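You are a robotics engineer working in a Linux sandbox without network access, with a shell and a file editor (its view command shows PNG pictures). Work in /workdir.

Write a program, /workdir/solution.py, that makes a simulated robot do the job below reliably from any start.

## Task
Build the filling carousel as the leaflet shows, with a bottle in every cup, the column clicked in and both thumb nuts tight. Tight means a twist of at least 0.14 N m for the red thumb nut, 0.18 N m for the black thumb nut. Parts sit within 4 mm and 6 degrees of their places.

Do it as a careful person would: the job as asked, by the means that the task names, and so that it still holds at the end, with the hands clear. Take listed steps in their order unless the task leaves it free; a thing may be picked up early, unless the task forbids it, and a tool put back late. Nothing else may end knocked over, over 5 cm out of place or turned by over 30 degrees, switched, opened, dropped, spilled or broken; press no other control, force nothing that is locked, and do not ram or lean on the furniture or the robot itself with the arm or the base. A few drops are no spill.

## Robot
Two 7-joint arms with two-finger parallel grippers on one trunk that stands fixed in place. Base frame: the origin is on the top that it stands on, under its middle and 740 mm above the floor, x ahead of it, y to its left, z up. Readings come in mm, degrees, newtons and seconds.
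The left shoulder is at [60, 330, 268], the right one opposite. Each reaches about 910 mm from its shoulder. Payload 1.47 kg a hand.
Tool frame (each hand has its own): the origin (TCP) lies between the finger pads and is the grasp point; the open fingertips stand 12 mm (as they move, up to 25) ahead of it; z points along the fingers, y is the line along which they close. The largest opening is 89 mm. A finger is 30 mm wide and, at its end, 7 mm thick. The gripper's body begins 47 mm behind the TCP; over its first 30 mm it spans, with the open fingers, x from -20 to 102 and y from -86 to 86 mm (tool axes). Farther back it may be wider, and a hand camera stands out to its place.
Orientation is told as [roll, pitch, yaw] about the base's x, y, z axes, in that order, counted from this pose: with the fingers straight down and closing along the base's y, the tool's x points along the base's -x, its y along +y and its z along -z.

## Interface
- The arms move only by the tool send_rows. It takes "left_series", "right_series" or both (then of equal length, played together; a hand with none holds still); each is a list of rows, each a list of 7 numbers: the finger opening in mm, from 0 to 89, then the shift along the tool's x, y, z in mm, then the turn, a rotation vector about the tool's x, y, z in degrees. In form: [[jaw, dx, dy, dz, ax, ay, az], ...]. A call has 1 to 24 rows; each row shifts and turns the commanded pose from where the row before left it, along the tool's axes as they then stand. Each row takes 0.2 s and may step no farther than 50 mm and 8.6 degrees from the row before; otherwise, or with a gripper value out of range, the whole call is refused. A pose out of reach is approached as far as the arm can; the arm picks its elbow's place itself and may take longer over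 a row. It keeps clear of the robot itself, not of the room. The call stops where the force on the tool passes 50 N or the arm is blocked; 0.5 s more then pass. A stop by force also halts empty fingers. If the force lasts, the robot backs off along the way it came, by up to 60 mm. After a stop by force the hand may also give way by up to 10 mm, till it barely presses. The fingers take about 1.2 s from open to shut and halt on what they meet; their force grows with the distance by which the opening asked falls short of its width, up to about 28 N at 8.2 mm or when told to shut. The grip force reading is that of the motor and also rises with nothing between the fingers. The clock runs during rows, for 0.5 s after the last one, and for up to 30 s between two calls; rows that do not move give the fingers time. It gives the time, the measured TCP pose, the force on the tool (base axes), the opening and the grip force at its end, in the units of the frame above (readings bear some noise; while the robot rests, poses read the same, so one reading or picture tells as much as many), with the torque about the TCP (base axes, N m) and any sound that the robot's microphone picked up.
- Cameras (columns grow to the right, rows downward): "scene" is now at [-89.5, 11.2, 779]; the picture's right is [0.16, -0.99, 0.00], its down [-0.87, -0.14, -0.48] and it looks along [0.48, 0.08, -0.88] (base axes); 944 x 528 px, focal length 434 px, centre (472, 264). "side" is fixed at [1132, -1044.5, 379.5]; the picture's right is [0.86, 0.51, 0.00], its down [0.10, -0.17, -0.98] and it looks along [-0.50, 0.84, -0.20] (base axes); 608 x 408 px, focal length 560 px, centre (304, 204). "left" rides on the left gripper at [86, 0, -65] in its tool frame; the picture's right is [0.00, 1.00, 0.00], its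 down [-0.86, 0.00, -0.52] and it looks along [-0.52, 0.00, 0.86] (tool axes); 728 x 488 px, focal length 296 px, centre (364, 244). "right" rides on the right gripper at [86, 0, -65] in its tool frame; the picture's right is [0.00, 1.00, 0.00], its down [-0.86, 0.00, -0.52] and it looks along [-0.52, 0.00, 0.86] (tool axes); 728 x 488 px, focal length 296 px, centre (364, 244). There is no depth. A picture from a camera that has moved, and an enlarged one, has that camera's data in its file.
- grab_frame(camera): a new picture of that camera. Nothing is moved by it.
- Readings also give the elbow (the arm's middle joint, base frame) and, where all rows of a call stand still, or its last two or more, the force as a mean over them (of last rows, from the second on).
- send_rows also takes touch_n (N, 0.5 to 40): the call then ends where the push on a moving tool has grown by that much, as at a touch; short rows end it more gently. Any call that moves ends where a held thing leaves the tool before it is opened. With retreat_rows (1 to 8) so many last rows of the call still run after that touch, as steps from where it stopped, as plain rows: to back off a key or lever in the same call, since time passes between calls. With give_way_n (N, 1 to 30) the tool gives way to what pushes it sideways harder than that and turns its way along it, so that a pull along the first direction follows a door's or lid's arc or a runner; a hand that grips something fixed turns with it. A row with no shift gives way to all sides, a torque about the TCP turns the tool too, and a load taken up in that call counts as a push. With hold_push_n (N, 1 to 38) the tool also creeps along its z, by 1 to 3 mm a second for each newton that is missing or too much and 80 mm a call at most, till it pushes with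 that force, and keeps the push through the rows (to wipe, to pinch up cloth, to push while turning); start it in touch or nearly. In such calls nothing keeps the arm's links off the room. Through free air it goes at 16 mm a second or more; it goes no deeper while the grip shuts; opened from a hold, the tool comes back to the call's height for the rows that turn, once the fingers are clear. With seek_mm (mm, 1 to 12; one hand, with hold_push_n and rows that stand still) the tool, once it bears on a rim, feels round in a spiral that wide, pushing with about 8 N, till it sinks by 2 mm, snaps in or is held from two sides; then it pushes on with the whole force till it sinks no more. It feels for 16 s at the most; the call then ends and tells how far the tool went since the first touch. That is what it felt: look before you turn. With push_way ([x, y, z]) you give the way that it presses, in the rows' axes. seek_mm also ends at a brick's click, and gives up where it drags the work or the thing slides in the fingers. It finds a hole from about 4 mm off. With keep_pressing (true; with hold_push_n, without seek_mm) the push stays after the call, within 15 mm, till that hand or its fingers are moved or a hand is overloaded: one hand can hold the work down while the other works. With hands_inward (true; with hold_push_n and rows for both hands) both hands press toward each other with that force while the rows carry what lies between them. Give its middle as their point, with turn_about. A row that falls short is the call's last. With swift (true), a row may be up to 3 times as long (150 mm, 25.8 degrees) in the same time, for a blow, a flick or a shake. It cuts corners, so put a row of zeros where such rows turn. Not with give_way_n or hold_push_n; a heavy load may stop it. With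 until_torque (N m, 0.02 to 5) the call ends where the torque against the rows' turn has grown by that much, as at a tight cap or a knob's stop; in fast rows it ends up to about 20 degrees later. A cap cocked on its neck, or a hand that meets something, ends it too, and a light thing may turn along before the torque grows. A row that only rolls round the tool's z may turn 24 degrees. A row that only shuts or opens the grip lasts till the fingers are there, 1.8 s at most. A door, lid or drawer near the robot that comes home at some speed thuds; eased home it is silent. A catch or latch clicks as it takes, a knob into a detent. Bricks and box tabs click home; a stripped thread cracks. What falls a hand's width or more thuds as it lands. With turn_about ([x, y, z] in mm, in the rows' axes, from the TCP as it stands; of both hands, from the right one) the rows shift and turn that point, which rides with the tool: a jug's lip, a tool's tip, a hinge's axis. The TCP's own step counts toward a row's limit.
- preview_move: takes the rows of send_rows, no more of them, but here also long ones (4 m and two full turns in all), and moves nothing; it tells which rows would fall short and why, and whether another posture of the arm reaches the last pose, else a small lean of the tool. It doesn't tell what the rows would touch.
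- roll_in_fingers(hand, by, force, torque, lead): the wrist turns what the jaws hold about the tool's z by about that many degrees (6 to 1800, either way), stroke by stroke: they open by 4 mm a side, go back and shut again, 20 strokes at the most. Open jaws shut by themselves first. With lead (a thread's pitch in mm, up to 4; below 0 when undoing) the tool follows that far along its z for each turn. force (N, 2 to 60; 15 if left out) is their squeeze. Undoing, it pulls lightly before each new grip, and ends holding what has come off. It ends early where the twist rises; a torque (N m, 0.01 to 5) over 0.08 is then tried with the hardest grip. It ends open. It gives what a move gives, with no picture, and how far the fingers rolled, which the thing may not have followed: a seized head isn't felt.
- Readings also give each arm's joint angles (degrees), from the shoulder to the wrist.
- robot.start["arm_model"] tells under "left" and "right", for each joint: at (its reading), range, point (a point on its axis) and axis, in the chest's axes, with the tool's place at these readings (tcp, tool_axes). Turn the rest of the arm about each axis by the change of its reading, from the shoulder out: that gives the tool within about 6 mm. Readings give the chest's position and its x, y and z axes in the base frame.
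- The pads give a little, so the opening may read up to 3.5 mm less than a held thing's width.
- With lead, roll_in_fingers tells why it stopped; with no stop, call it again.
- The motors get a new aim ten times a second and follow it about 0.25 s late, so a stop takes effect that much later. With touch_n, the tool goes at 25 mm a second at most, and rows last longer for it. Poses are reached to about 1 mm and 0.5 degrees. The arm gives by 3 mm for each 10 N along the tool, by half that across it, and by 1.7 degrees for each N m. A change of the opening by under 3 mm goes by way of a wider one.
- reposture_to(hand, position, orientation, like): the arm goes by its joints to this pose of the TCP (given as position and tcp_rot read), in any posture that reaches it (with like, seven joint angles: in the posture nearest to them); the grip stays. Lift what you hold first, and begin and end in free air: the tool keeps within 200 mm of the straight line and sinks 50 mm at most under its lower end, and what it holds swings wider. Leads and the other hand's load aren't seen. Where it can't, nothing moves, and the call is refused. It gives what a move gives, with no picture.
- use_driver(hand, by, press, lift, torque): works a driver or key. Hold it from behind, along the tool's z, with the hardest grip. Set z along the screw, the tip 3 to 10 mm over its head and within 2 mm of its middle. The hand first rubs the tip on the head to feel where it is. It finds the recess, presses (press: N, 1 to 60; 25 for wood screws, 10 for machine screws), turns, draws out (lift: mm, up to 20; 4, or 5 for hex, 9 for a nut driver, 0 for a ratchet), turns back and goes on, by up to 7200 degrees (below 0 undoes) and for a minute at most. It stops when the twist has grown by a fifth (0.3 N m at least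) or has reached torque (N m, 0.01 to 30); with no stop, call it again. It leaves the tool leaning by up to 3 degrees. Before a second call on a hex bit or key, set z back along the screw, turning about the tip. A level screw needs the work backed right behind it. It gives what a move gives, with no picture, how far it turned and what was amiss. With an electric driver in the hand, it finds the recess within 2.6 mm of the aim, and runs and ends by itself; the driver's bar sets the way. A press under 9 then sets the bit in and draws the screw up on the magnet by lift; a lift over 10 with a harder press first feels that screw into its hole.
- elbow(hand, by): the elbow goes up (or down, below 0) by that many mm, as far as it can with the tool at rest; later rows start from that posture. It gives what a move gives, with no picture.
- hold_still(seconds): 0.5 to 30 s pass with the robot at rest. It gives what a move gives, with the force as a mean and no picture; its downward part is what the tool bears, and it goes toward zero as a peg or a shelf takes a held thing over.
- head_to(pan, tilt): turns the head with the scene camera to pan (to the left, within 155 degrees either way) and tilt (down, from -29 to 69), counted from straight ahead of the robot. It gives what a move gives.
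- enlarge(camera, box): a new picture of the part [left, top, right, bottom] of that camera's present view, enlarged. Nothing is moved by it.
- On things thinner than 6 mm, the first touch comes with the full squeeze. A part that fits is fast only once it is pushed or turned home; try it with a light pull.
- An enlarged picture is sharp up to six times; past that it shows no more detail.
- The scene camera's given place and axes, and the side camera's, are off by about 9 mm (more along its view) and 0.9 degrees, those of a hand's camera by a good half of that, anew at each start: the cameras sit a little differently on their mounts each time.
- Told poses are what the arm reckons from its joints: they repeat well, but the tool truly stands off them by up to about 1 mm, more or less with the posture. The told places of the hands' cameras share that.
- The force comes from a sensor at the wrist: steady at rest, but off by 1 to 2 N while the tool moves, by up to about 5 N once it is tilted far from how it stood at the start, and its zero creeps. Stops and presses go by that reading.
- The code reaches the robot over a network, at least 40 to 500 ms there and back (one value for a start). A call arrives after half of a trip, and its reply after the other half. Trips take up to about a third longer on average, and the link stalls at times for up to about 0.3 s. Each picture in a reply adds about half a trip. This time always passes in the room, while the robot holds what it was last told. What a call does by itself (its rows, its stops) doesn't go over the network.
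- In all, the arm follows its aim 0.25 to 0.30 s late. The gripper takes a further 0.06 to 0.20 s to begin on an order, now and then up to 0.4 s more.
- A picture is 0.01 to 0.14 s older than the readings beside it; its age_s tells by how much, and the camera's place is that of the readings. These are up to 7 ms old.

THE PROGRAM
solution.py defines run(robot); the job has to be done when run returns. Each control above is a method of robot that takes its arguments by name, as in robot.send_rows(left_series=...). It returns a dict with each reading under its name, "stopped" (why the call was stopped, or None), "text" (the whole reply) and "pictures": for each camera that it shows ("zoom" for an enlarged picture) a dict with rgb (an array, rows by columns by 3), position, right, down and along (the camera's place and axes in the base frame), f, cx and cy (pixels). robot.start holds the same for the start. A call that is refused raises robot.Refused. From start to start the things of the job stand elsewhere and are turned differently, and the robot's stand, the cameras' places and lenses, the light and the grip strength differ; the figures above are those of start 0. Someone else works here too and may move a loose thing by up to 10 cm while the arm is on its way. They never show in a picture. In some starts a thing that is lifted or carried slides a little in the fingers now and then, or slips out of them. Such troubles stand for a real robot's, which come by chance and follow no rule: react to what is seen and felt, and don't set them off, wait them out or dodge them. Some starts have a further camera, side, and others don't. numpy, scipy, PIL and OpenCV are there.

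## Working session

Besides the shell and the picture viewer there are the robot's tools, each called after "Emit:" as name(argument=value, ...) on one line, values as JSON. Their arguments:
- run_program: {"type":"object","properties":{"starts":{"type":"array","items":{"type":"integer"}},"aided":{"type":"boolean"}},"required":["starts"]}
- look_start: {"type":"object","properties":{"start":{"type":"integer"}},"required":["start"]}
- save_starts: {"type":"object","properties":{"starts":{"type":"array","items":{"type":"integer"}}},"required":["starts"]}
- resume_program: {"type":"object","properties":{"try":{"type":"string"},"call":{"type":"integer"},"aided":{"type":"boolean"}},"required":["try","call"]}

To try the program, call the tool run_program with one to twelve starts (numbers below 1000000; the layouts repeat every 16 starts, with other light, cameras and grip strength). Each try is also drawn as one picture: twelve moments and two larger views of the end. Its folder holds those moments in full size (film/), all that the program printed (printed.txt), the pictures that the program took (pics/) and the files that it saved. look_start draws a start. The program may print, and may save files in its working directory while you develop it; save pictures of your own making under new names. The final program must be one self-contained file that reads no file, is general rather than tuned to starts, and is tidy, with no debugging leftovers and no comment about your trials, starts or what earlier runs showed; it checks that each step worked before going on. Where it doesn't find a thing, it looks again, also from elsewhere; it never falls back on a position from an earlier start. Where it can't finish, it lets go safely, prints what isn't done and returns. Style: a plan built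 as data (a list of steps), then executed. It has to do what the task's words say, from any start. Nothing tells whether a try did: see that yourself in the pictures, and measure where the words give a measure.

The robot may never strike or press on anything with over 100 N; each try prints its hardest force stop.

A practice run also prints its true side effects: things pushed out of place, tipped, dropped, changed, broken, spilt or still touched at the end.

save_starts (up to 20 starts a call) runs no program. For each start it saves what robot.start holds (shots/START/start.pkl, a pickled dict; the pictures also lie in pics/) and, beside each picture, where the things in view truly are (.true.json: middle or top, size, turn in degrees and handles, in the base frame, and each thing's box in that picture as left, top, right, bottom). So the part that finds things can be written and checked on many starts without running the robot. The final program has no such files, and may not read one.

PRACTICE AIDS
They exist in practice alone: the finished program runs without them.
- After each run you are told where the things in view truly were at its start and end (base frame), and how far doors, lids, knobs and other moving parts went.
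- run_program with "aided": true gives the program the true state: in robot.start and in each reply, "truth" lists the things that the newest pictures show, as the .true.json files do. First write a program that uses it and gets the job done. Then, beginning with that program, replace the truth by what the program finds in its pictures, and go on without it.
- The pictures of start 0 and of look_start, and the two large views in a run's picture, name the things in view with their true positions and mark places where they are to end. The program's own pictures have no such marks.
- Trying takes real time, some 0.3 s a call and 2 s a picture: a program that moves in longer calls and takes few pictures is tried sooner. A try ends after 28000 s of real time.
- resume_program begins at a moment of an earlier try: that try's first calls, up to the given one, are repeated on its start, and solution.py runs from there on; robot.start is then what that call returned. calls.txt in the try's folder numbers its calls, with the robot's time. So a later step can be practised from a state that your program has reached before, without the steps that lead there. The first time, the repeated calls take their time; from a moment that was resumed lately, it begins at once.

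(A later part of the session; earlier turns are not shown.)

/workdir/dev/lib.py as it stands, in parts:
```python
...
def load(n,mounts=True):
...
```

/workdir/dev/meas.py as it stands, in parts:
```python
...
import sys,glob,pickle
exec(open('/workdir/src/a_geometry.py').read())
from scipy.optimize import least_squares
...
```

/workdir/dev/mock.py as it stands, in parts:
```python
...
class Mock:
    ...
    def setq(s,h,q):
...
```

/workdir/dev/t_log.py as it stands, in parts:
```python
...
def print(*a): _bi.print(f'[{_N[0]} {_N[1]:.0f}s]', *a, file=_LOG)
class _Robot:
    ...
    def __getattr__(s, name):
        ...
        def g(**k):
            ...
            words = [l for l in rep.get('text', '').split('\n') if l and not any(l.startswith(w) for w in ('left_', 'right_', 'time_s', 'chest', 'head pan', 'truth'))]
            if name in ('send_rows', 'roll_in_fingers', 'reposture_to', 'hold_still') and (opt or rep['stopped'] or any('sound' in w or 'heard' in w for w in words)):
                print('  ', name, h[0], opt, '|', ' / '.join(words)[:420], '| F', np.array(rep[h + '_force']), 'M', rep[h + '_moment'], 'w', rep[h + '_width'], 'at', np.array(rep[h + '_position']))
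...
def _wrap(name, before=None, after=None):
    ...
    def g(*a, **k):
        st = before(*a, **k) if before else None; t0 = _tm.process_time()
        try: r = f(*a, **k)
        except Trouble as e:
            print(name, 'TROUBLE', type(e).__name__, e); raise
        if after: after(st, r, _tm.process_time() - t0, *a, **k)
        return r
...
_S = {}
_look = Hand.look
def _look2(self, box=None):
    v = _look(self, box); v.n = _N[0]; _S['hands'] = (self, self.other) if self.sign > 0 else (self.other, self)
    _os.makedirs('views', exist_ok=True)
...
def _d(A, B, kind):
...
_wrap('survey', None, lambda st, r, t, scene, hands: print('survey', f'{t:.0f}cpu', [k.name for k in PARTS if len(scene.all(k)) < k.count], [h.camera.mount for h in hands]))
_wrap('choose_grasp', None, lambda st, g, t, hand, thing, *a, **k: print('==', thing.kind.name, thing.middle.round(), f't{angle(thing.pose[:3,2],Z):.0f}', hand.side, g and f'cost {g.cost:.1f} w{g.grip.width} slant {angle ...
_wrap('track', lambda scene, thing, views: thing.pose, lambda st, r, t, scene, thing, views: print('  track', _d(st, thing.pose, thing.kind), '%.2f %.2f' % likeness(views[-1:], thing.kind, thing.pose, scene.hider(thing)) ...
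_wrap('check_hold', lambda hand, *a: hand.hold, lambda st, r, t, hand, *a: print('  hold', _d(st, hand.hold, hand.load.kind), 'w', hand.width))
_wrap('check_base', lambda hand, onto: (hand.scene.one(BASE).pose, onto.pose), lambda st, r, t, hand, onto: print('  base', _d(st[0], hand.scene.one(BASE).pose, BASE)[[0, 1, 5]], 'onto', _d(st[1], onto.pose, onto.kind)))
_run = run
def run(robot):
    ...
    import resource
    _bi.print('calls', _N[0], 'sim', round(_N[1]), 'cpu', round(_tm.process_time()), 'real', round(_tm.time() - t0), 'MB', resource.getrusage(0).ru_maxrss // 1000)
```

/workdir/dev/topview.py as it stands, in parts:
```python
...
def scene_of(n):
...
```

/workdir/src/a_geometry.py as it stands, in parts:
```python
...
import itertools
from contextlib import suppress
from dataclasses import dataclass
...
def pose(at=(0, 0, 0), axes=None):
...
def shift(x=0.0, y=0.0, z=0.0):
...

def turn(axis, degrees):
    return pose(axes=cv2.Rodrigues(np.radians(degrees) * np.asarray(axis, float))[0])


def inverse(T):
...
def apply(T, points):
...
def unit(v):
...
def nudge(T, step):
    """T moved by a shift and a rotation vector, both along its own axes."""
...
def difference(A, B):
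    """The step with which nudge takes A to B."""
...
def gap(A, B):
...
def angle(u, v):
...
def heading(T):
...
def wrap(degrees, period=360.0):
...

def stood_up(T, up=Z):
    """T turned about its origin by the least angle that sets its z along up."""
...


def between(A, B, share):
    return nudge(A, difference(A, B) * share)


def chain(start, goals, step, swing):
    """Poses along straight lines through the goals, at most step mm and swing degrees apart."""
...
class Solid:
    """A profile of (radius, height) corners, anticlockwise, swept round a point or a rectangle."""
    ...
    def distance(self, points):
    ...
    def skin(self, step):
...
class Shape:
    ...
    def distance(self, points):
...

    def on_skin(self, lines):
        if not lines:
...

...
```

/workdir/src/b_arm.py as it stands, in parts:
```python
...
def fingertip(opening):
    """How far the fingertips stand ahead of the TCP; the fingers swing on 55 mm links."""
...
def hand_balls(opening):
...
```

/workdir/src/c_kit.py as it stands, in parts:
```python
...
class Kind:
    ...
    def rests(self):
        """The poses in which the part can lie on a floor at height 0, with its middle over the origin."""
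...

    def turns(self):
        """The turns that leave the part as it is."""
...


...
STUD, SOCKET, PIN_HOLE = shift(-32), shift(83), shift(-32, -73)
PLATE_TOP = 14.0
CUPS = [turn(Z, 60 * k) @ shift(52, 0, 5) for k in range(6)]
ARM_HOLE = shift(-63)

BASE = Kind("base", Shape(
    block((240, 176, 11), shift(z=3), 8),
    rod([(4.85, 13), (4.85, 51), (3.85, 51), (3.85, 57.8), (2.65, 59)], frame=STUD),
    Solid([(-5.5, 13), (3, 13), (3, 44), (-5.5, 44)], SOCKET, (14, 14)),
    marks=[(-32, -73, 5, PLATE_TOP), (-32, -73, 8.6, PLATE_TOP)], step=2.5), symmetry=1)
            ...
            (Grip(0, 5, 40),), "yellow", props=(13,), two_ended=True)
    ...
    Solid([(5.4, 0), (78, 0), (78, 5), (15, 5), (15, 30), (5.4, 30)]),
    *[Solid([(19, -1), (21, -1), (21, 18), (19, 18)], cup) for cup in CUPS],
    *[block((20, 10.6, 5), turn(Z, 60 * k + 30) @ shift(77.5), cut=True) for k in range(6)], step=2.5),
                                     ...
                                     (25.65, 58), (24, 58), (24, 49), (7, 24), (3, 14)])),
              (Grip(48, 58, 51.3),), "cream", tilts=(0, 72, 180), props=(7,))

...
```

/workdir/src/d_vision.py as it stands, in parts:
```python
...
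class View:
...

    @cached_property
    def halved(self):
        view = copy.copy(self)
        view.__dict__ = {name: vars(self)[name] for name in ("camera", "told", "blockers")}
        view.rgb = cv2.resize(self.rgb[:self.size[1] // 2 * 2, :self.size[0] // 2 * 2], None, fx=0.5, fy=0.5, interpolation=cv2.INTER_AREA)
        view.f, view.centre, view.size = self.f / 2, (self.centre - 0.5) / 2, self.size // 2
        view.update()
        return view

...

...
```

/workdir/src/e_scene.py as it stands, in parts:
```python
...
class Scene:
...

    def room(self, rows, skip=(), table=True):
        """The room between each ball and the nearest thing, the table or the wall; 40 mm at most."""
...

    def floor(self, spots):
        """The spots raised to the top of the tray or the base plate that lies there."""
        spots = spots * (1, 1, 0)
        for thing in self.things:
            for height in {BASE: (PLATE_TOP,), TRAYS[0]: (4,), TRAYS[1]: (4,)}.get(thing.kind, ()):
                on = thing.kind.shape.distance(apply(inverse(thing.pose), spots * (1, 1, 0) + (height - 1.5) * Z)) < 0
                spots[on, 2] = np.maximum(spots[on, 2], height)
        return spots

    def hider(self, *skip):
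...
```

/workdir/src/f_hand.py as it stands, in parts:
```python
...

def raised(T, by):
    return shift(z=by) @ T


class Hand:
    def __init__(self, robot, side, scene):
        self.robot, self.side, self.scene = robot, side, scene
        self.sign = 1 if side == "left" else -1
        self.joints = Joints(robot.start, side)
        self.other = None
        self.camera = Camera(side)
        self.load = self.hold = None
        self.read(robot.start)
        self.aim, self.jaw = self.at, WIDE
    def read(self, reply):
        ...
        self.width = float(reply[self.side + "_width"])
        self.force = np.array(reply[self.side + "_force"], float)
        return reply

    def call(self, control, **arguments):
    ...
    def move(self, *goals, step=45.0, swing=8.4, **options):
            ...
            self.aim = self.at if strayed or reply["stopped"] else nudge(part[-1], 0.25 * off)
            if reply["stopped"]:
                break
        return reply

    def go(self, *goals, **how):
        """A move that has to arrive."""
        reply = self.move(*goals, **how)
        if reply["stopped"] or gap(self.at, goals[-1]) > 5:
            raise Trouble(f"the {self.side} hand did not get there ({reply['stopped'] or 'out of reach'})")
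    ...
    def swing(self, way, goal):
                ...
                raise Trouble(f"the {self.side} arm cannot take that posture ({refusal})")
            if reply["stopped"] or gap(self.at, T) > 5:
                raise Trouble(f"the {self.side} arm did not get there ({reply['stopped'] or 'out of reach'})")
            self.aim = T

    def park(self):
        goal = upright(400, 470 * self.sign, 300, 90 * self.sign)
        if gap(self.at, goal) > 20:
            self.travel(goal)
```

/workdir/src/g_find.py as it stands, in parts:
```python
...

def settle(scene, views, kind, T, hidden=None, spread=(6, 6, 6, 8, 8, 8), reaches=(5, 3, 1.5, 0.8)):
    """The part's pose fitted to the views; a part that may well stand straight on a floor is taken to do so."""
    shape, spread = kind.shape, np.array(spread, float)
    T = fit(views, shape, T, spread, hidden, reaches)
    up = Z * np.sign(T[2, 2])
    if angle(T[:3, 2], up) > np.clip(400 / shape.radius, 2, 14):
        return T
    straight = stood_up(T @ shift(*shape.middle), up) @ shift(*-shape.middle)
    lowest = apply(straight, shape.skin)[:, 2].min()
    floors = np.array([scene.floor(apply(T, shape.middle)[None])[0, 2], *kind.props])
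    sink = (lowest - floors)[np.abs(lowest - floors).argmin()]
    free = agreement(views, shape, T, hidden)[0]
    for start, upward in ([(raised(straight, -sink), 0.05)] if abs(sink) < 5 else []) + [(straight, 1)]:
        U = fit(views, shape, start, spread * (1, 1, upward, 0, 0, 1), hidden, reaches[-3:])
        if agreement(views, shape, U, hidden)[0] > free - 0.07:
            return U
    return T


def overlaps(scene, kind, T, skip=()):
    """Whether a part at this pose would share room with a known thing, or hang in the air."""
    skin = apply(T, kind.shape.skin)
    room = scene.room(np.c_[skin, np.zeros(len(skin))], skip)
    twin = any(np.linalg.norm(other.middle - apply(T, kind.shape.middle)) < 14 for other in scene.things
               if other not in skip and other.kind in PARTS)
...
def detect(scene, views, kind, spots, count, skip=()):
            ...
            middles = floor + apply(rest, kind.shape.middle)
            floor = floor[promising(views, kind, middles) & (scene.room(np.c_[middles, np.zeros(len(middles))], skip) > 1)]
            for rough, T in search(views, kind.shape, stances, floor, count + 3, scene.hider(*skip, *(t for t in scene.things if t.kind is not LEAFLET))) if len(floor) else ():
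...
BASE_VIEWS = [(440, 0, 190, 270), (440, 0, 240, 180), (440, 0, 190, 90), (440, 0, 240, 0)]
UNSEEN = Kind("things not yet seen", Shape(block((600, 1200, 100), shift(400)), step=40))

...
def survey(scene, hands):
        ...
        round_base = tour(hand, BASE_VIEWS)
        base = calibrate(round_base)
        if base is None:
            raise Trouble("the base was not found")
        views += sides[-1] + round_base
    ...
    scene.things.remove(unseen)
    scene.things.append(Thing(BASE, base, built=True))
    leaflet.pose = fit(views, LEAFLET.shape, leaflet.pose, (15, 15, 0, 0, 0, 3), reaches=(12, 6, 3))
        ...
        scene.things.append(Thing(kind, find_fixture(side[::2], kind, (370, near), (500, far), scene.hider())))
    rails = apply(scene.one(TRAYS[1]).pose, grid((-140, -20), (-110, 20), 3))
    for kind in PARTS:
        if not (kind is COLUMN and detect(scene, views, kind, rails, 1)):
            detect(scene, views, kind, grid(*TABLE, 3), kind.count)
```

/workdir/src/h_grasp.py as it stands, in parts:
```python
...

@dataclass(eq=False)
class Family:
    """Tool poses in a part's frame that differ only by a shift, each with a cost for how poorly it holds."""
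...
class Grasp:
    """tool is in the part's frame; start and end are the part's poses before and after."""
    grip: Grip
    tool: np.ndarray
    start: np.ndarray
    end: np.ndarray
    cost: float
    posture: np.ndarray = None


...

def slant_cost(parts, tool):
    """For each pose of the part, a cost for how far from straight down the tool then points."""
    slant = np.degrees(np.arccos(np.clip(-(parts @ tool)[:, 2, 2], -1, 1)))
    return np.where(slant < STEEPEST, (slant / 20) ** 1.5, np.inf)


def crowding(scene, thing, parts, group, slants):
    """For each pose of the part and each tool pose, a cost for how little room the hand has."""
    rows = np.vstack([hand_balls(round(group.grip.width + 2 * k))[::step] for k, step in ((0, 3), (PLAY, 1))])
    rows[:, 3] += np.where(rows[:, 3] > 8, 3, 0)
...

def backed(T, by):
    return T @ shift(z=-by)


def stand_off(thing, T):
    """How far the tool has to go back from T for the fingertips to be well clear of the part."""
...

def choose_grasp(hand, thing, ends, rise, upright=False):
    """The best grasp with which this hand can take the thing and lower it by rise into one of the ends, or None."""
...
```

```bash
cd /workdir && python3 - <<'E'
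p='src/a_geometry.py'; s=open(p).read()
a=s.index('def stood_up('); b=s.index('def between(')
s=s[:a]+'''def least_turn(u, v):
    """The least turn that takes the direction u to v."""
    return turn(unit(np.cross(u, v)), angle(u, v))


'''+s[b:]
s=s.replace('''def turn(axis, degrees):''','''def raised(T, by):
    return shift(z=by) @ T


def backed(T, by):
    return T @ shift(z=-by)


def turn(axis, degrees):''')
s=s.replace('''    def on_skin(self, lines):''','''    def stray(self, A, B):
        """How far the shape's skin moves at most between two poses."""
        return float(np.linalg.norm(apply(B - A, self.skin), axis=1).max())

    def on_skin(self, lines):''')
open(p,'w').write(s)

p='src/c_kit.py'; s=open(p).read()
s=s.replace('''    def turns(self):''','''    @cached_property
    def ups(self):
        """The directions in the part's frame that can point up when it rests."""
        spins = [turn(Z, yaw) for yaw in np.arange(0, 360, 360 / (self.symmetry or 180))]
        ups = np.array([(rest @ spin)[2, :3] for rest in self.rests() for spin in spins])
        return np.vstack([ups, -Z]) if self.two_ended else ups

    def turns(self):''')
s=s.replace("props=(7,))","props=(6,))")
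s=s.replace("CUPS = [turn(Z, 60 * k) @ shift(52, 0, 5) for k in range(6)]","CUPS = [turn(Z, 60 * k) @ shift(52, 0, 4.5) for k in range(6)]")
s=s.replace("Solid([(19, -1), (21, -1), (21, 18), (19, 18)], cup)","Solid([(19, -0.5), (21, -0.5), (21, 18.5), (19, 18.5)], cup)")
open(p,'w').write(s)

p='src/f_hand.py'; s=open(p).read()
s=s.replace('''def raised(T, by):
    return shift(z=by) @ T


''','')
s=s.replace('''        self.load = self.hold = None
''','''        self.load = self.hold = self.grip = self.base = None
''')
s=s.replace('''    def go(self, *goals, **how):
        """A move that has to arrive."""
        reply = self.move(*goals, **how)
''','''    def feel_load(self):
        """Makes sure that the fingers still hold what they took."""
        if self.load and self.width < self.grip.width - 4:
            thing, self.load = self.load, None
            thing.pose = self.at @ self.hold
            raise Lost(f"the {thing.kind.name} slipped out of the fingers", thing)

    def go(self, *goals, **how):
        """A move that has to arrive."""
        reply = self.move(*goals, **how)
''')
s=s.replace('''            if reply["stopped"]:
                break
        return reply
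''','''            self.feel_load()
            if reply["stopped"]:
                break
        return reply
''')
s=s.replace('''            if reply["stopped"] or gap(self.at, T) > 5:
''','''            self.feel_load()
            if reply["stopped"] or gap(self.at, T) > 5:
''')
s=s.replace('''        self.force = np.array(reply[self.side + "_force"], float)
''','''        self.force = np.array(reply[self.side + "_force"], float)
        self.moment = np.array(reply[self.side + "_moment"], float)
''')
open(p,'w').write(s)

p='src/e_scene.py'; s=open(p).read()
s=s.replace('''@dataclass(eq=False)
class Thing:''','''class Lost(Trouble):
    """A part is not where it was thought to be."""

    def __init__(self, words, thing):
        super().__init__(words)
        self.thing = thing


@dataclass(eq=False)
class Thing:''')
s=s.replace('''    def room(self, rows''','''    def loose(self, *kinds):
        return [thing for thing in self.things if thing.kind in (kinds or PARTS) and not thing.built]

    def move_base(self, T):
        """Sets the base at this pose, with all that is built on it."""
        moved = T @ inverse(self.one(BASE).pose)
        for thing in self.things:
            if thing.built:
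                thing.pose = moved @ thing.pose

    def room(self, rows''')
s=s.replace('''        """The spots raised to the top of the tray or the base plate that lies there."""
        spots = spots * (1, 1, 0)
        for thing in self.things:
            for height in {BASE: (PLATE_TOP,), TRAYS[0]: (4,), TRAYS[1]: (4,)}.get(thing.kind, ()):
                on = thing.kind.shape.distance(apply(inverse(thing.pose), spots * (1, 1, 0) + (height - 1.5) * Z)) < 0
                spots[on, 2] = np.maximum(spots[on, 2], height)
        return spots
''','''        """The spots raised to the top of the tray, the base plate or the built-in turntable that lies there."""
        spots = spots * (1, 1, 0)
        for thing in self.things:
            height = {BASE: PLATE_TOP, TRAYS[0]: 4, TRAYS[1]: 4, TURNTABLE: 24 * thing.built}.get(thing.kind)
            if height:
                on = thing.kind.shape.distance(apply(inverse(thing.pose), spots * (1, 1, 0) + (height - 1.5) * Z)) < 0
                spots[on, 2] = np.maximum(spots[on, 2], height)
        return spots
''')
s=s.replace('''    def floor(self, spots):''','''    def point_room(self, points, skip=(), table=True):
        return self.room(np.c_[points, np.zeros(len(points))], skip, table)

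    def floor(self, spots):''')
open(p,'w').write(s)

p='src/g_find.py'; s=open(p).read()
a=s.index('def settle('); b=s.index('def overlaps(')
s=s[:a]+'''def settle(scene, views, kind, T, hidden=None, spread=(6, 6, 6, 8, 8, 8), reaches=(5, 3, 1.5, 0.8)):
    """The part's pose fitted to the views; a part that may well rest flat on a floor is taken to do so."""
    shape, spread = kind.shape, np.array(spread, float)
    T = fit(views, shape, T, spread, hidden, reaches)
    up = kind.ups[(kind.ups @ T[2, :3]).argmax()]
    if angle(T[2, :3], up) > np.clip(400 / shape.radius, 2, 14):
        return T
    flat = T @ shift(*shape.middle) @ least_turn(up, T[2, :3]) @ shift(*-shape.middle)
    sinks = apply(flat, shape.skin)[:, 2].min() - np.array([scene.floor(apply(T, shape.middle)[None])[0, 2], *kind.props])
    free = agreement(views, shape, T, hidden)[0]
    for starts, upward in (([raised(flat, -sink) for sink in sinks if abs(sink) < 6], 0.05), ([flat], 1)):
        poses = [fit(views, shape, U, spread * (1, 1, upward, 0, 0, 1), hidden, reaches[-3:]) for U in starts]
        scores = [agreement(views, shape, U, hidden)[0] for U in poses]
        if max(scores, default=-1) > free - 0.07:
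            return poses[np.argmax(scores)]
    return T


'''+s[b:]
s=s.replace('''    skin = apply(T, kind.shape.skin)
    room = scene.room(np.c_[skin, np.zeros(len(skin))], skip)
''','''    room = scene.point_room(apply(T, kind.shape.skin), skip)
''')
s=s.replace("(scene.room(np.c_[middles, np.zeros(len(middles))], skip) > 1)","(scene.point_room(middles, skip) > 1)")
s=s.replace('''        base = calibrate(round_base)
        if base is None:
''','''        hand.base = calibrate(round_base)
        if hand.base is None:
''')
s=s.replace("Thing(BASE, base, built=True)","Thing(BASE, hands[1].base, built=True)")
s=s.replace('''    rails = apply(scene.one(TRAYS[1]).pose, grid((-140, -20), (-110, 20), 3))
    for kind in PARTS:
        if not (kind is COLUMN and detect(scene, views, kind, rails, 1)):
            detect(scene, views, kind, grid(*TABLE, 3), kind.count)
''','''    detect(scene, views, COLUMN, apply(scene.one(TRAYS[1]).pose, grid((-140, -20), (-110, 20), 3)), 1)
    find_missing(scene, views, grid(*TABLE, 3))


def find_missing(scene, views, spots):
    for kind in PARTS:
        if len(scene.all(kind)) < kind.count:
            detect(scene, views, kind, spots, kind.count - len(scene.all(kind)))


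def take_stock(scene, views, spots):
    """Brings the loose parts of the scene up to date with new views, and searches the spots for those that are missing."""
    for thing in scene.loose():
        near = best_views(views, apply(thing.pose, thing.kind.shape.skin[::5]), 4)
        hidden = scene.hider(thing)
        if agreement(near, thing.kind.shape, thing.pose, hidden)[1] > 1.2:
            T = settle(scene, near, thing.kind, thing.pose, hidden, spread=(4, 4, 3, 4, 4, 5))
            if likeness(near, thing.kind, T, hidden)[0] > 0.9 * LIKELY:
                thing.pose = T
            else:
                scene.things.remove(thing)
    find_missing(scene, views, spots)


def look_round(scene, hands, point):
    """Looks from four sides at the part of the table round a point."""
    hand = hands[int(point[1] < 0)]
    hand.other.park()
    x, y = np.clip(point[:2], (330, -480), (560, 480))
    views = tour(hand, [(x, y * hand.sign, 270, yaw) for yaw in (0, 90, 180, 270)], far=True)
    if views:
        take_stock(scene, views, grid(np.maximum(point[:2] - 150, TABLE[0]), np.minimum(point[:2] + 150, TABLE[1]), 3))


def look_everywhere(scene, hands):
    """Looks over the whole table again, from other standpoints than the first time."""
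    views = []
    for hand in hands:
        hand.other.park()
        views += tour(hand, OTHER_VIEWS, far=True)
    take_stock(scene, views, grid(*TABLE, 3))
''')
s=s.replace('''UNSEEN = Kind''','''OTHER_VIEWS = [(520, 430, 260, 0), (540, 180, 260, 45), (380, 180, 300, 135), (400, 480, 280, 200), (320, 360, 260, 160),
               (560, 300, 260, 225), (420, 330, 260, 280), (460, 60, 280, 200)]
UNSEEN = Kind''')
open(p,'w').write(s)

p='src/h_grasp.py'; s=open(p).read()
s=s.replace('''def backed(T, by):
    return T @ shift(z=-by)


''','')
a=s.index('def slant_cost('); b=s.index('def crowding(')
s=s[:a]+'''def slant_cost(parts, tool):
    """For each pose of the part, a cost for how far from straight down the tool then points."""
    _, roll, down = -(parts @ tool)[:, 2, :3].T
    slant = np.degrees(np.arccos(np.clip(down, -1, 1)))
    return np.where((slant < STEEPEST) & (np.abs(roll) < 0.5), (slant / 20) ** 1.5 + 3 * np.abs(roll), np.inf)


'''+s[b:]
a=s.index('def choose_grasp(')
s=s[:a]+'''def set_poses(T, rise):
    """From where the hand lowers the part, where it lets go, and where it backs off to."""
    return [raised(T, rise + 25), T, backed(T, 60)]


def posture_for(hand, thing, grip, poses):
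    """A posture at the first of the poses from which the arm can go through the others, or None."""
    tool = hand_balls(round(grip.width + 2 * PLAY))
    if hand.tool_room(chain(poses[0], poses[1:], 8, 8), tool, [thing]).min() < 0.5:
        return None
    return next(hand.postures(poses[0], tool, poses[1:]), None)


def pose_costs(hand, thing, parts, group):
    turning = 0.3 * (1 - (parts @ group.tools[0])[:, :3, 0] @ hand.at[:3, 0])
    return crowding(hand.scene, thing, parts, group) + turning[:, None]


def choose_grasp(hand, thing, ends, rise, upright=False):
    """The best grasp with which this hand can take the thing and lower it by rise into one of the ends, or None."""
    kind, ends = thing.kind, np.array(ends)
    level = np.eye(4) if kind.symmetry else turn(Z, np.degrees(np.arctan2(thing.pose[2, 1], thing.pose[2, 0])))
    starts = np.array([thing.pose @ level @ T for T in kind.turns()])
    ranked = []
    for grip, azimuth, lean in directions(kind):
        tool = turn(Z, azimuth) @ turn(Y, lean) @ pose(axes=DOWN)
        least = slant_cost(starts, tool).min() + slant_cost(ends, tool).min() + 2 * kind.grips.index(grip)
        if np.isfinite(least) and not (upright and lean):
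            ranked.append((least, (grip, azimuth, lean)))
    best = None
    for least, direction in sorted(ranked, key=lambda entry: entry[0]):
        if best and least + 3 >= best.cost:
            break
        group = family(kind, *direction)
        if len(group.tools):
            best = best_of_family(hand, thing, group, starts, ends, rise, best)
    return best


def best_of_family(hand, thing, group, starts, ends, rise, best):
    takes = pose_costs(hand, thing, starts, group)
    leaves = pose_costs(hand, thing, ends, group) if np.isfinite(takes).any() else takes
    while True:
        total = group.costs + takes.min(0) + leaves.min(0)
        k = total.argmin()
        if total[k] >= (best.cost if best else np.inf):
            return best
        i, j = takes[:, k].argmin(), leaves[:, k].argmin()
        q = posture_for(hand, thing, group.grip, fetch_poses(thing, starts[i] @ group.tools[k]))
        if q is None:
            takes[i] = np.inf
        elif posture_for(hand, thing, group.grip, set_poses(ends[j] @ group.tools[k], rise)) is None:
            leaves[j] = np.inf
        else:
            return Grasp(group.grip, inverse(thing.pose) @ starts[i] @ group.tools[k], total[k], q)


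def choose_end(hand, ends, rise):
    """The one of the ends into which the hand can best lower what it holds, or None."""
    ends, tool = np.array(ends), inverse(hand.hold)
    if not hand.load.kind.symmetry:
        ends = ends @ turn(Z, -np.degrees(np.arctan2(-tool[0, 1], tool[1, 1])))
    costs = pose_costs(hand, hand.load, ends, Family(hand.grip, tool[None], np.zeros(1)))[:, 0]
    for k in np.argsort(costs)[:np.isfinite(costs).sum()]:
        if posture_for(hand, hand.load, hand.grip, set_poses(ends[k] @ tool, rise)) is not None:
            return ends[k]
    return None


def free_spots(hand, thing):
    """A few flat and open spots that are handy for this hand and near the thing."""
    scene, radius = hand.scene, thing.kind.shape.radius
    spots = scene.floor(grid((340, -480), (580, 480), 12))
    rings = [apply(turn(Z, a), reach * X) for a in range(0, 360, 30) for reach in (radius / 2, radius + 8)]
    flat = np.all([(np.abs(scene.floor(spots + ring)[:, 2] - spots[:, 2]) < 1) & (scene.point_room(spots + ring + 3 * Z, [thing]) > 2.5)
                   for ring in rings], axis=0)
    room = np.min([scene.point_room(spots + ring + 45 * Z, [thing]) for ring in rings], axis=0)
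    costs = 0.02 * np.linalg.norm(spots - thing.middle, axis=1) + 0.03 * np.linalg.norm(spots - (450, 230 * hand.sign, 0), axis=1) - room / 2
    costs[~flat | (spots[:, 2] > 5)] = np.inf
    for _ in range(3):
        if np.isfinite(costs.min()):
            best = spots[costs.argmin()]
            costs[np.linalg.norm(spots - best, axis=1) < 70] = np.inf
            yield best


def rest_ends(kind, rest, spot):
    """The poses in which a part can take this rest at a spot."""
    if abs(rest[2, 2]) > 0.99 and kind.symmetry != 1:
        return [shift(*spot) @ turn(Z, yaw) @ rest for yaw in range(0, 360, 15)]
    spins = kind.turns() if kind.symmetry else kind.turns()[::12]
    return [shift(*spot) @ turn(Z, yaw) @ rest @ spin for yaw in range(0, 360, 30) for spin in spins]
'''
s=s.replace('''def crowding(scene, thing, parts, group, slants):
    """For each pose of the part and each tool pose, a cost for how little room the hand has."""
''','''def crowding(scene, thing, parts, group):
    """For each pose of the part and each tool pose, a cost for how slanted the hand is and how little room it has."""
    slants = slant_cost(parts, group.tools[0])
''')
s=s.replace('''    """tool is in the part's frame; start and end are the part's poses before and after."""
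    grip: Grip
    tool: np.ndarray
    start: np.ndarray
    end: np.ndarray
    cost: float
    posture: np.ndarray = None
''','''    """tool: the tool's pose in the part's frame. posture: that in which the arm comes up to the part."""
    grip: Grip
    tool: np.ndarray
    cost: float
    posture: np.ndarray
''')
open(p,'w').write(s)
E
cat > src/i_work.py <<'E'


# ---------------------------------------------------------------- taking a part

def close_look(hand, thing, T=None):
    shape = thing.kind.shape
    return hand.look(hand.box_round(apply(thing.pose if T is None else T, shape.middle), shape.radius + 8))


def track(scene, thing, views):
    """Refits a loose part to views that were just taken."""
    kind, hidden = thing.kind, scene.hider(thing)
    T = settle(scene, views, kind, thing.pose, hidden, spread=(4, 4, 2, 3, 3, 4), reaches=(6, 3, 1.5, 0.8))
    score, seen = likeness(views[-1:], kind, T, hidden)
    if score < LIKELY and seen > 0.3:
        raise Lost(f"the {kind.name} is not where it was", thing)
    thing.pose = T


def widest_opening(hand, thing, width, poses):
    """An opening with as much play round the part as its neighbours allow."""
    def room(play):
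        rows = placed_all(np.array(chain(poses[0], poses[1:], 4, 8)), hand_balls(round(width + 2 * play)))
        own = thing.kind.shape.distance(apply(inverse(thing.pose), rows[:, :3])) - rows[:, 3]
        return min(hand.scene.room(rows, [thing]).min(), own.min())

    enough = min(room(PLAY) - 0.3, 2.5)
    return width + 2 * next((play for play in (10, 7, 5) if room(play) >= enough), PLAY)


def pick(hand, thing, grasp):
    def poses():
        return fetch_poses(thing, thing.pose @ grasp.tool)

    name, width, planned = thing.kind.name, grasp.grip.width, thing.pose
    opening = widest_opening(hand, thing, width, poses()[1:3])
    hand.open(opening)
    hand.travel(poses()[0], poses()[1:], grasp.posture)
    views = [close_look(hand, thing)]
    track(hand.scene, thing, views)
    if thing.kind.shape.stray(planned, thing.pose) > 7:
        raise Trouble(f"the {name} lies otherwise than it seemed")
    hand.go(poses()[1])
    views.append(close_look(hand, thing))
    track(hand.scene, thing, views)
    near, T, up = poses()[1:]
    hand.go(near)
    hand.move(T, touch_n=7)
    if gap(hand.at, T) < 2.5:
        hand.open(width - 12)
    if not -3.6 < hand.width - width < 2.5:
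        hand.open(opening)
        hand.move(backed(hand.aim, gap(near, hand.aim) + 20))
        raise Lost(f"the fingers did not get the {name}", thing)
    hand.load, hand.hold, hand.grip = thing, inverse(grasp.tool), grasp.grip
    hand.go(up, step=20)


# ---------------------------------------------------------------- setting a part

@dataclass(eq=False)
class Step:
    """seat: the part's pose on the thing onto which it goes. rise: how far above the seat it is still free.
    drop: how far above the seat it is let go. twist: the least torque for a nut. part: set once the step is done."""
    action: Callable
    kind: Kind
    onto: Kind
    seat: np.ndarray
    rise: float
    drop: float = 0.0
    twist: float = 0.0
    part: Thing = None


def blended(old, new, shape, noise, share):
    """A new measurement, drawn toward the old one where the two differ by no more than noise."""
    return new if shape.stray(old, new) > noise else between(old, new, share)


def check_hold(hand):
    """Measures how the part sits in the fingers."""
    thing, kind, hidden = hand.load, hand.load.kind, hand.scene.hider(hand.load)
    views, pads = [close_look(hand, thing, hand.at @ hand.hold)], hand.at @ shift(z=15)
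    spin = 3 if kind.symmetry and not hand.grip.sides else 0.2

    def fitted(dx, dz, pitch):
        start = nudge(pads, (dx, 0, dz, 0, pitch, 0)) @ inverse(pads) @ thing.pose
        T = fit(views, kind.shape, start, (2.5, 0.2, 2.5, 0.3, 3, spin), hidden, (5, 2.5, 1.2, 0.6), pads)
        return likeness(views, kind, T, hidden)[0], T

    score, T = fitted(0, 0, 0)
    if score < SURE or kind.shape.stray(thing.pose, T) > 3:
        others = [fitted(*slide) for slide in itertools.product((-6, 0, 6), (-5, 0, 5, 10), (-10, 0, 10))]
        score, T = max([(score + 0.03, T), *others], key=lambda pair: pair[0])
    if score < 0.8 * LIKELY:
        raise Trouble(f"the {kind.name} does not sit in the fingers as it should")
    thing.pose = blended(thing.pose, T, kind.shape, 2.5, 0.5)
    hand.hold = inverse(hand.at) @ thing.pose


def check_base(hand, onto):
    """Measures the base, with all that is built on it, and the part that is to take the next one."""
    scene, base = hand.scene, hand.scene.one(BASE)
    views, hidden = [hand.look()], scene.hider(base)
    T = fit(views, BASE.shape, base.pose, (3, 3, 0, 0, 0, 1), hidden, (5, 2.5, 1.2))
    score, seen = agreement(views, BASE.shape, T, hidden)
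    if score < LIKELY and seen > 0.3:
        raise Lost("the base is not where it was", base)
    if views[0].frame[2, 2] < -0.6 and score > LIKELY:
        hand.base = blended(base.pose, T, BASE.shape, 5, 0.35)
        scene.move_base(hand.base)
    if onto is not base:
        views, shape, hidden = [close_look(hand, onto)], onto.kind.shape, scene.hider(onto)
        T = fit(views, shape, onto.pose, (1, 1, 0.2, 0.2, 0.2, 2), hidden, (3, 1.5, 0.7))
        if agreement(views, shape, T, hidden)[0] > LIKELY:
            onto.pose = blended(onto.pose, T, shape, 3, 0.6)


def seek(hand, push):
    """Feels round for the hole while pressing straight down."""
    down = -Z @ hand.at[:3, :3]
    reply = hand.send([[hand.jaw, 0, 0, 0, 0, 0, 0]] * 6, hold_push_n=push, seek_mm=4, push_way=down.tolist())
    hand.aim = hand.at
    hand.feel_load()
    return reply


def sink(hand, T):
    """Lowers the part by touch to just past the tool pose T; gives how far above T it came to rest."""
    hand.move(raised(hand.aim, T[2, 3] - 3.5 - hand.aim[2, 3]), touch_n=6)
    return hand.at[2, 3] - T[2, 3]


def insert(hand, step, T):
    for _ in range(4):
        before = hand.at[2, 3]
        if sink(hand, T) < 2.2:
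            return
        seek(hand, 10)
        if hand.at[2, 3] - T[2, 3] < 2.2:
            return
        if hand.at[2, 3] > before - 1.5:
            break
    raise Trouble(f"the {step.kind.name} does not go down onto its seat")


def lock(hand, step, T):
    """Dips the pin into the nearest notch, draws the turntable by it over the hole, and inserts it."""
    scene, turntable = hand.scene, hand.scene.one(TURNTABLE)
    turntable.pose = fit([hand.look()], TURNTABLE.shape, turntable.pose, (0.5, 0.5, 0, 0, 0, 8), scene.hider(turntable), (10, 5, 2.5, 1))
    stud = scene.one(BASE).pose @ STUD
    askew = wrap(heading(inverse(stud) @ turntable.pose), 60)
    if abs(askew) > 1:
        notch = stud @ turn(Z, askew) @ inverse(stud) @ T
        hand.go(raised(notch, step.rise + 4), step=20)
        insert(hand, step, raised(notch, 15.5))
        hand.go(raised(T, 13), step=3, swing=2)
    insert(hand, step, T)
    turntable.pose = stud @ shift(z=turntable.pose[2, 3])


def click(hand, step, T):
    """Pushes the column home, and tries it with a light pull."""
    for push in (25, 32, 36):
        sink(hand, T)
        seek(hand, push)
        if hand.at[2, 3] - T[2, 3] < 4:
            home = hand.at
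            holds = hand.move(raised(home, 6), touch_n=5)["stopped"]
            hand.go(home)
            if holds:
                return
    raise Trouble("the column does not click in")


def screw(hand, step, T):
    """Runs the nut down its thread and pulls it tight."""
    if sink(hand, T) > step.rise + 1.5:
        seek(hand, 8)
    if hand.at[2, 3] - T[2, 3] > step.rise + 1.5:
        raise Trouble(f"the {step.kind.name} does not find its thread")
    thing, hand.load = hand.load, None
    for _ in range(6):
        stopped = hand.call("roll_in_fingers", by=1800, force=15, torque=1.2 * step.twist, lead=PITCH)["stopped"]
        hand.jaw = hand.width
        if stopped or hand.at[2, 3] < T[2, 3] - 1:
            break
    thing.pose = hand.at @ hand.hold
    if hand.at[2, 3] - T[2, 3] > 3 or not any(tighten(hand, step.twist) for _ in range(3)):
        raise Trouble(f"the {step.kind.name} does not come tight")


def tighten(hand, twist):
    """Turns the nut on with the hardest grip; gives whether the wrist felt well more than the twist."""
    start, rest, most = hand.aim, hand.moment[2], 0.0
    opening = hand.jaw
    hand.open(0)
    for _ in range(20):
        hand.move(hand.aim @ turn(Z, 2.5))
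        most = max(most, hand.moment[2] - rest)
        if most > 1.45 * twist:
            break
    hand.open(opening)
    hand.go(start)
    return most > 1.15 * twist


def let_go(hand, thing):
    hand.load = None
    hand.open(max(hand.jaw, hand.grip.width + 2 * PLAY))
    hand.go(backed(hand.aim, stand_off(thing, hand.at) + 20), step=20)


def seat_poses(scene, step):
    seat = raised(scene.one(step.onto).pose @ step.seat, step.drop)
    return [seat @ T for T in step.kind.turns() if T[2, 2] > 0]


def place(hand, step):
    """Takes the held part to its seat, does the step's action, lets go and looks whether it sits."""
    scene, thing, onto = hand.scene, hand.load, hand.scene.one(step.onto)
    scene.move_base(hand.base)
    end = choose_end(hand, seat_poses(scene, step), step.rise)
    if end is None:
        raise Trouble(f"the {step.kind.name} cannot be set as it is held")
    seat = inverse(onto.pose) @ end
    above, *then = set_poses(end @ inverse(hand.hold), step.rise)
    hand.travel(above, then)
    check_hold(hand)
    check_base(hand, onto)
    T = onto.pose @ seat @ inverse(hand.hold)
    hand.go(raised(T, step.rise + 25))
    hand.go(raised(T, step.rise + 4), step=20)
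    step.action(hand, step, T)
    thing.pose = onto.pose @ step.seat
    let_go(hand, thing)
    check_seat(hand, thing)
    thing.built, step.part = True, thing


def check_seat(hand, thing):
    kind, hidden = thing.kind, hand.scene.hider(thing)
    views = [close_look(hand, thing)]
    T = fit(views, kind.shape, thing.pose, (1.5, 1.5, 2, 2, 2, 3), hidden, (5, 2.5, 1.2, 0.6))
    score, seen = likeness(views, kind, T, hidden)
    off = difference(thing.pose @ shift(*kind.shape.middle), T @ shift(*kind.shape.middle))
    if seen > 0.2 and score < LIKELY:
        raise Lost(f"the {kind.name} is not on its seat", thing)
    if np.linalg.norm(off[:3]) > 4 or np.linalg.norm(off[3:]) > 5:
        thing.pose = T
        raise Trouble(f"the {kind.name} sits askew")


def put_down(hand, rests=None):
    """Sets what the hand holds on a free spot, in the first of the rests that the hold allows."""
    thing = hand.load
    ends = (choose_end(hand, rest_ends(thing.kind, rest, spot), 10)
            for rest in rests or thing.kind.rests() for spot in free_spots(hand, thing))
    end = next((end for end in ends if end is not None), None)
    if end is None:
        raise Trouble(f"there is no spot for the {thing.kind.name}")
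    above, *then = set_poses(end @ inverse(hand.hold), 10)
    hand.travel(above, then)
    with suppress(Trouble):
        check_hold(hand)
    T = end @ inverse(hand.hold)
    hand.go(raised(T, 22))
    hand.move(raised(T, -6), touch_n=3)
    thing.pose = hand.at @ hand.hold
    let_go(hand, thing)
    track(hand.scene, thing, [close_look(hand, thing)])


# ---------------------------------------------------------------- one step

def next_part(scene, hands, kind):
    """The loose part of this kind that has the most room round it; it is searched for where none is known."""
    for _ in range(2):
        if not scene.loose(kind):
            look_everywhere(scene, hands)
    if not scene.loose(kind):
        raise Trouble(f"the {kind.name} was not found")
    return max(scene.loose(kind), key=lambda thing: thing.middle[0])


def in_turn(hands, thing):
    """Each hand, the nearer first, with the other one out of the way."""
    for hand in sorted(hands, key=lambda hand: -hand.sign * thing.middle[1]):
        hand.other.park()
        yield hand


def take(scene, hands, step, thing):
    """Picks the part up in a grasp that can set it; gives the hand, or None where there is no such grasp."""
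    for hand in in_turn(hands, thing):
        grasp = choose_grasp(hand, thing, seat_poses(scene, step), step.rise, upright=step.action is screw)
        if grasp:
            pick(hand, thing, grasp)
            return hand
    return None


def move_aside(hands, thing):
    """Takes the part to an open spot and sets it there as upright as one grasp allows."""
    for rest in sorted(thing.kind.rests(), key=lambda rest: -rest[2, 2]):
        for hand in in_turn(hands, thing):
            for spot in free_spots(hand, thing):
                grasp = choose_grasp(hand, thing, rest_ends(thing.kind, rest, spot), 10)
                if grasp:
                    pick(hand, thing, grasp)
                    return put_down(hand, [rest])
    raise Trouble(f"neither hand can take the {thing.kind.name}")


def back_off(hand):
    """Takes the hand up out of whatever it was doing."""
    if not hand.load and hand.jaw < hand.width + 3:
        hand.open(hand.width + 8)
    hand.aim = hand.at
    if hand.load:
        hand.move(raised(hand.at, max(min(175 - (hand.at @ hand.hold)[2, 3], 120), 0) if near_base(hand) else 0), step=15)
    else:
        hand.move(backed(hand.at, 40), step=20)


def near_base(hand):
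    return np.linalg.norm((hand.at[:3, 3] - hand.scene.one(BASE).middle)[:2]) < 130


def recover(scene, hands, trouble):
    for hand in hands:
        if not hand.parked():
            back_off(hand)
    if isinstance(trouble, Lost) and trouble.thing.kind in PARTS:
        scene.things.remove(trouble.thing)
        look_round(scene, hands, trouble.thing.middle)


def carry_out(scene, hands, step):
    """Does one step, trying again in other ways where something goes wrong; gives whether it is done."""
    troubles, failed_here = [], 0
    for _ in range(10):
        try:
            while troubles:
                recover(scene, hands, troubles.pop())
            hand = next((hand for hand in hands if hand.load), None)
            if hand and failed_here >= 2:
                put_down(hand)
                continue
            if not hand:
                thing, failed_here = next_part(scene, hands, step.kind), 0
                hand = take(scene, hands, step, thing)
                if not hand:
                    move_aside(hands, thing)
                    continue
            failed_here += 1
            place(hand, step)
            return True
        except Trouble as trouble:
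            print(f"{step.kind.name}: {trouble}")
            troubles.append(trouble)
    return False
E
cat > src/j_plan.py <<'E'


# ---------------------------------------------------------------- the plan

def make_plan():
    return [
        Step(insert, RING, BASE, STUD @ shift(z=PLATE_TOP), rise=43, drop=2),
        Step(insert, TURNTABLE, BASE, STUD @ shift(z=19), rise=41),
        Step(screw, RED_NUT, BASE, STUD @ shift(z=50), rise=9, twist=0.14),
        Step(lock, PIN, BASE, PIN_HOLE @ shift(z=3.5), rise=22),
        *[Step(insert, BOTTLE, TURNTABLE, cup, rise=19) for cup in CUPS],
        Step(click, COLUMN, BASE, SOCKET @ shift(z=15), rise=30),
        Step(insert, TUBE, COLUMN, shift(z=34.3), rise=112),
        Step(insert, ARM, COLUMN, shift(z=104.4), rise=42),
        Step(screw, BLACK_NUT, COLUMN, shift(z=134.5), rise=9, twist=0.18),
        Step(insert, FUNNEL, ARM, ARM_HOLE @ shift(z=-15.3), rise=28),
        Step(insert, STRAINER, FUNNEL, shift(z=52), rise=7),
        Step(insert, LID, STRAINER, shift(z=12), rise=7),
    ]


def run(robot):
    scene = Scene()
    left, right = hands = Hand(robot, "left", scene), Hand(robot, "right", scene)
    left.other, right.other = right, left
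    plan = make_plan()
    survey(scene, hands)
    for step in plan:
        if not carry_out(scene, hands, step):
            break
    for hand in hands:
        hand.park()
    print("not done:", [step.kind.name for step in plan if not step.part])
E
python3 - <<'E'
p='/workdir/src/f_hand.py'; s=open(p).read()
s=s.replace('''    def park(self):
        goal = upright(400, 470 * self.sign, 300, 90 * self.sign)
        if gap(self.at, goal) > 20:
            self.travel(goal)
''','''    def parked(self):
        return gap(self.at, self.home) < 20

    def park(self):
        if not self.parked():
            self.travel(self.home)
''')
s=s.replace('''        self.other = None
''','''        self.home = upright(400, 470 * self.sign, 300, 90 * self.sign)
        self.other = None
''')
open(p,'w').write(s)
p='/workdir/src/a_geometry.py'; s=open(p).read()
s=s.replace("from contextlib","from collections.abc import Callable\nfrom contextlib")
open(p,'w').write(s)
p='/workdir/src/c_kit.py'; s=open(p).read()
s=s.replace("PLATE_TOP = 14.0\n","PLATE_TOP = 14.0\nPITCH = 1.5\n")
open(p,'w').write(s)
p='/workdir/dev/t_log.py'; s=open(p).read()
a=s.index("            opt = {"); b=s.index("            return rep")
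s=s[:a]+'''            opt = ' '.join(f'{a[:5]}={b if not isinstance(b,float) else round(b,2)}' for a, b in k.items() if a in ('touch_n', 'hold_push_n', 'torque', 'until_torque'))
            words = [l for l in rep.get('text', '').split('\\n') if l and not any(l.startswith(w) for w in ('left_', 'right_', 'time_s', 'chest', 'head pan', 'truth', 'left joints', 'right joints'))]
            words = ' / '.join(words).replace('the force on the tool changed by as much as was asked', 'TOUCH').replace("; the commanded pose now lies on the row's line, as far along as the tool got", '').replace('; the commanded pose is now the measured one', '').replace('stopped in row', 'row').replace(' tool went since the first touch', '')
            if name in ('send_rows', 'roll_in_fingers', 'reposture_to', 'hold_still') and (opt or rep['stopped'] or 'heard' in words):
                print('  ' if 'heard' in words or rep['stopped'] and 'TOUCH' not in words else '    ', name[:4], h[0], opt, '|', words[:300], '| F', np.array(rep[h + '_force']), 'w', rep[h + '_width'], 'at', np.array(rep[h + '_position']))
'''+s[b:]
s=s.replace("""/{angle((g.end@g.tool)[:3,2],-Z):.0f}""","")
s=s.replace("print('  track'","print('     track'").replace("print('  hold'","print('     hold'").replace("print('  base'","print('     base'")
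s=s.replace("_run = run","""_wrap('sink', None, lambda st, r, t, hand, T: print('     sink', round(r, 1)))
_wrap('seek', lambda hand, push: hand.at, lambda st, r, t, hand, push: None)
_wrap('tighten', None, lambda st, r, t, hand, twist: print('   tighten', r, _S.pop('mz', None)))
_mv = Hand.move
def _mv2(self, *a, **k):
    r = _mv(self, *a, **k)
    if self.jaw == 0: _S.setdefault('mz', []).append(float(self.moment[2]))
    return r
Hand.move = _mv2
def _seat(st, r, t, hand, thing):
    v = _S['view']; hid = hand.scene.hider(thing); T = fit([v], thing.kind.shape, thing.pose, (1.5, 1.5, 2, 2, 2, 3), hid, (5, 2.5, 1.2, 0.6))
    print('     seat', _d(thing.pose, T, thing.kind), '%.2f %.2f' % likeness([v], thing.kind, T, hid))
_wrap('check_seat', None, _seat)
_wrap('take_stock', lambda scene, *a: {t: t.pose for t in scene.things}, lambda st, r, t, scene, *a: print('stock', f'{t:.0f}cpu', 'gone', [x.kind.name for x in st if x not in scene.things], 'new', [(x.kind.name, x.middle.round().tolist(), round(angle(x.pose[:3, 2], Z))) for x in scene.things if x not in st], 'missing', [k.name for k in PARTS if len(scene.all(k)) < k.count]))
_wrap('put_down', lambda hand, *a: hand.load, lambda st, r, t, *a: print('put down', st.middle.round(), round(angle(st.pose[:3, 2], Z))))
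_run = run""")
s=s.replace("v = _look(self, box); v.n = _N[0];","v = _look(self, box); v.n = _N[0]; _S['view'] = v;")
s=s.replace("""        try: r = f(*a, **k)
        except Trouble as e:
            print(name, 'TROUBLE', type(e).__name__, e); raise
""","""        r = f(*a, **k)
""")
s=s.replace("""    _bi.print('calls'""","""    print('END', _N)
    _bi.print('calls'""")
open(p,'w').write(s)
E
cat > dev/g1.py <<'E'
exec(open('/workdir/dev/topview.py').read().split("if __name__")[0])
sys.path.insert(0,'/workdir/dev'); from mock import Mock
def setup(n):
    sc=scene_of(n); r=Mock(globals(),n); H=[Hand(r,s,sc) for s in('left','right')]; H[0].other,H[1].other=H[1],H[0]
    for h in H:
        q=min(h.joints.postures(h.home),key=lambda q:abs(q[2])); h.read(r.setq(h.side,q)); h.aim=h.at
    sc.one(BASE).built=True
    return sc,r,H
def desc(h,t,g):
    tip=apply(g.tool,fingertip(g.grip.width)*Z)
    return f"{h.side[0]} c{g.cost:.1f} w{g.grip.width:.0f} l{angle((t.pose@g.tool)[:3,2],-Z):.0f} tip{np.hypot(*tip[:2]):.0f},{tip[2]:.1f}"
if __name__=='__main__':
  for n in map(int,sys.argv[1:]):
    sc,r,H=setup(n); out=[]
    for st in make_plan():
        k=st.kind; t=max(sc.loose(k),key=lambda t:t.middle[0]); t0=time.time(); g=None
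        for h in sorted(H,key=lambda h:-h.sign*t.middle[1]):
            g=choose_grasp(h,t,seat_poses(sc,st),st.rise,st.action is screw)
            if g: break
        if g:
            h.load,h.hold,h.grip=t,inverse(g.tool),g.grip
            if choose_end(h,seat_poses(sc,st),st.rise) is None: out.append(k.name+' NO END')
            h.load=None
            if g.cost>6 and k is not COLUMN: out.append(k.name+' '+desc(h,t,g))
        else:
            o=f"{k.name} aside {t.middle.round()} "
            for rest,h in itertools.product(sorted(k.rests(),key=lambda r:-r[2,2]),sorted(H,key=lambda h:-h.sign*t.middle[1])):
                for spot in free_spots(h,t):
                    g=choose_grasp(h,t,rest_ends(k,rest,spot),10)
                    if g: break
                if g: o+=desc(h,t,g)+f' to {spot} t{angle(rest[:3,2],Z):.0f}'; break
            out.append(o+f" {time.time()-t0:.0f}s")
        t.pose=sc.one(st.onto).pose@st.seat; t.built=True
    print(n,' | '.join(out),flush=True)
E
export OMP_NUM_THREADS=1; (python3 dev/g1.py 0 1 2 5 > /tmp/o1 2>&1 & python3 dev/g1.py 7 9 10 15 > /tmp/o2 2>&1; wait); cat /tmp/o1 /tmp/o2
```

```text
0 red thumb nut aside [ 130. -207.    8.] r c12.1 w27 l45 tip8,13.0 to [ 388. -228.    4.] t0 6s
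1 red thumb nut aside [ 198. -334.    8.] r c7.7 w27 l15 tip0,7.0 to [ 400. -288.    4.] t0 7s
2 funnel aside [440. 189.  21.] l c5.5 w51 l15 tip0,47.5 to [352. 288.   4.] t72 4s
5 black thumb nut aside [ 152. -225.    8.] r c9.2 w27 l30 tip8,10.0 to [ 424. -216.    4.] t0 7s
7 red thumb nut aside [ 158. -264.    8.] r c8.9 w27 l30 tip8,10.0 to [ 412. -216.    4.] t0 8s
9 red thumb nut aside [ 186. -231.    8.] r c8.1 w27 l15 tip4,7.0 to [ 388. -228.    4.] t0 7s | black thumb nut aside [ 202. -292.    8.] r c6.0 w27 l15 tip4,7.0 to [ 388. -228.    4.] t0 7s
10 red thumb nut aside [ 205. -353.    9.] r c6.2 w27 l15 tip4,7.0 to [ 400. -288.    4.] t0 7s
15 spacer tube aside [ 111. -215.   35.]  70s
```

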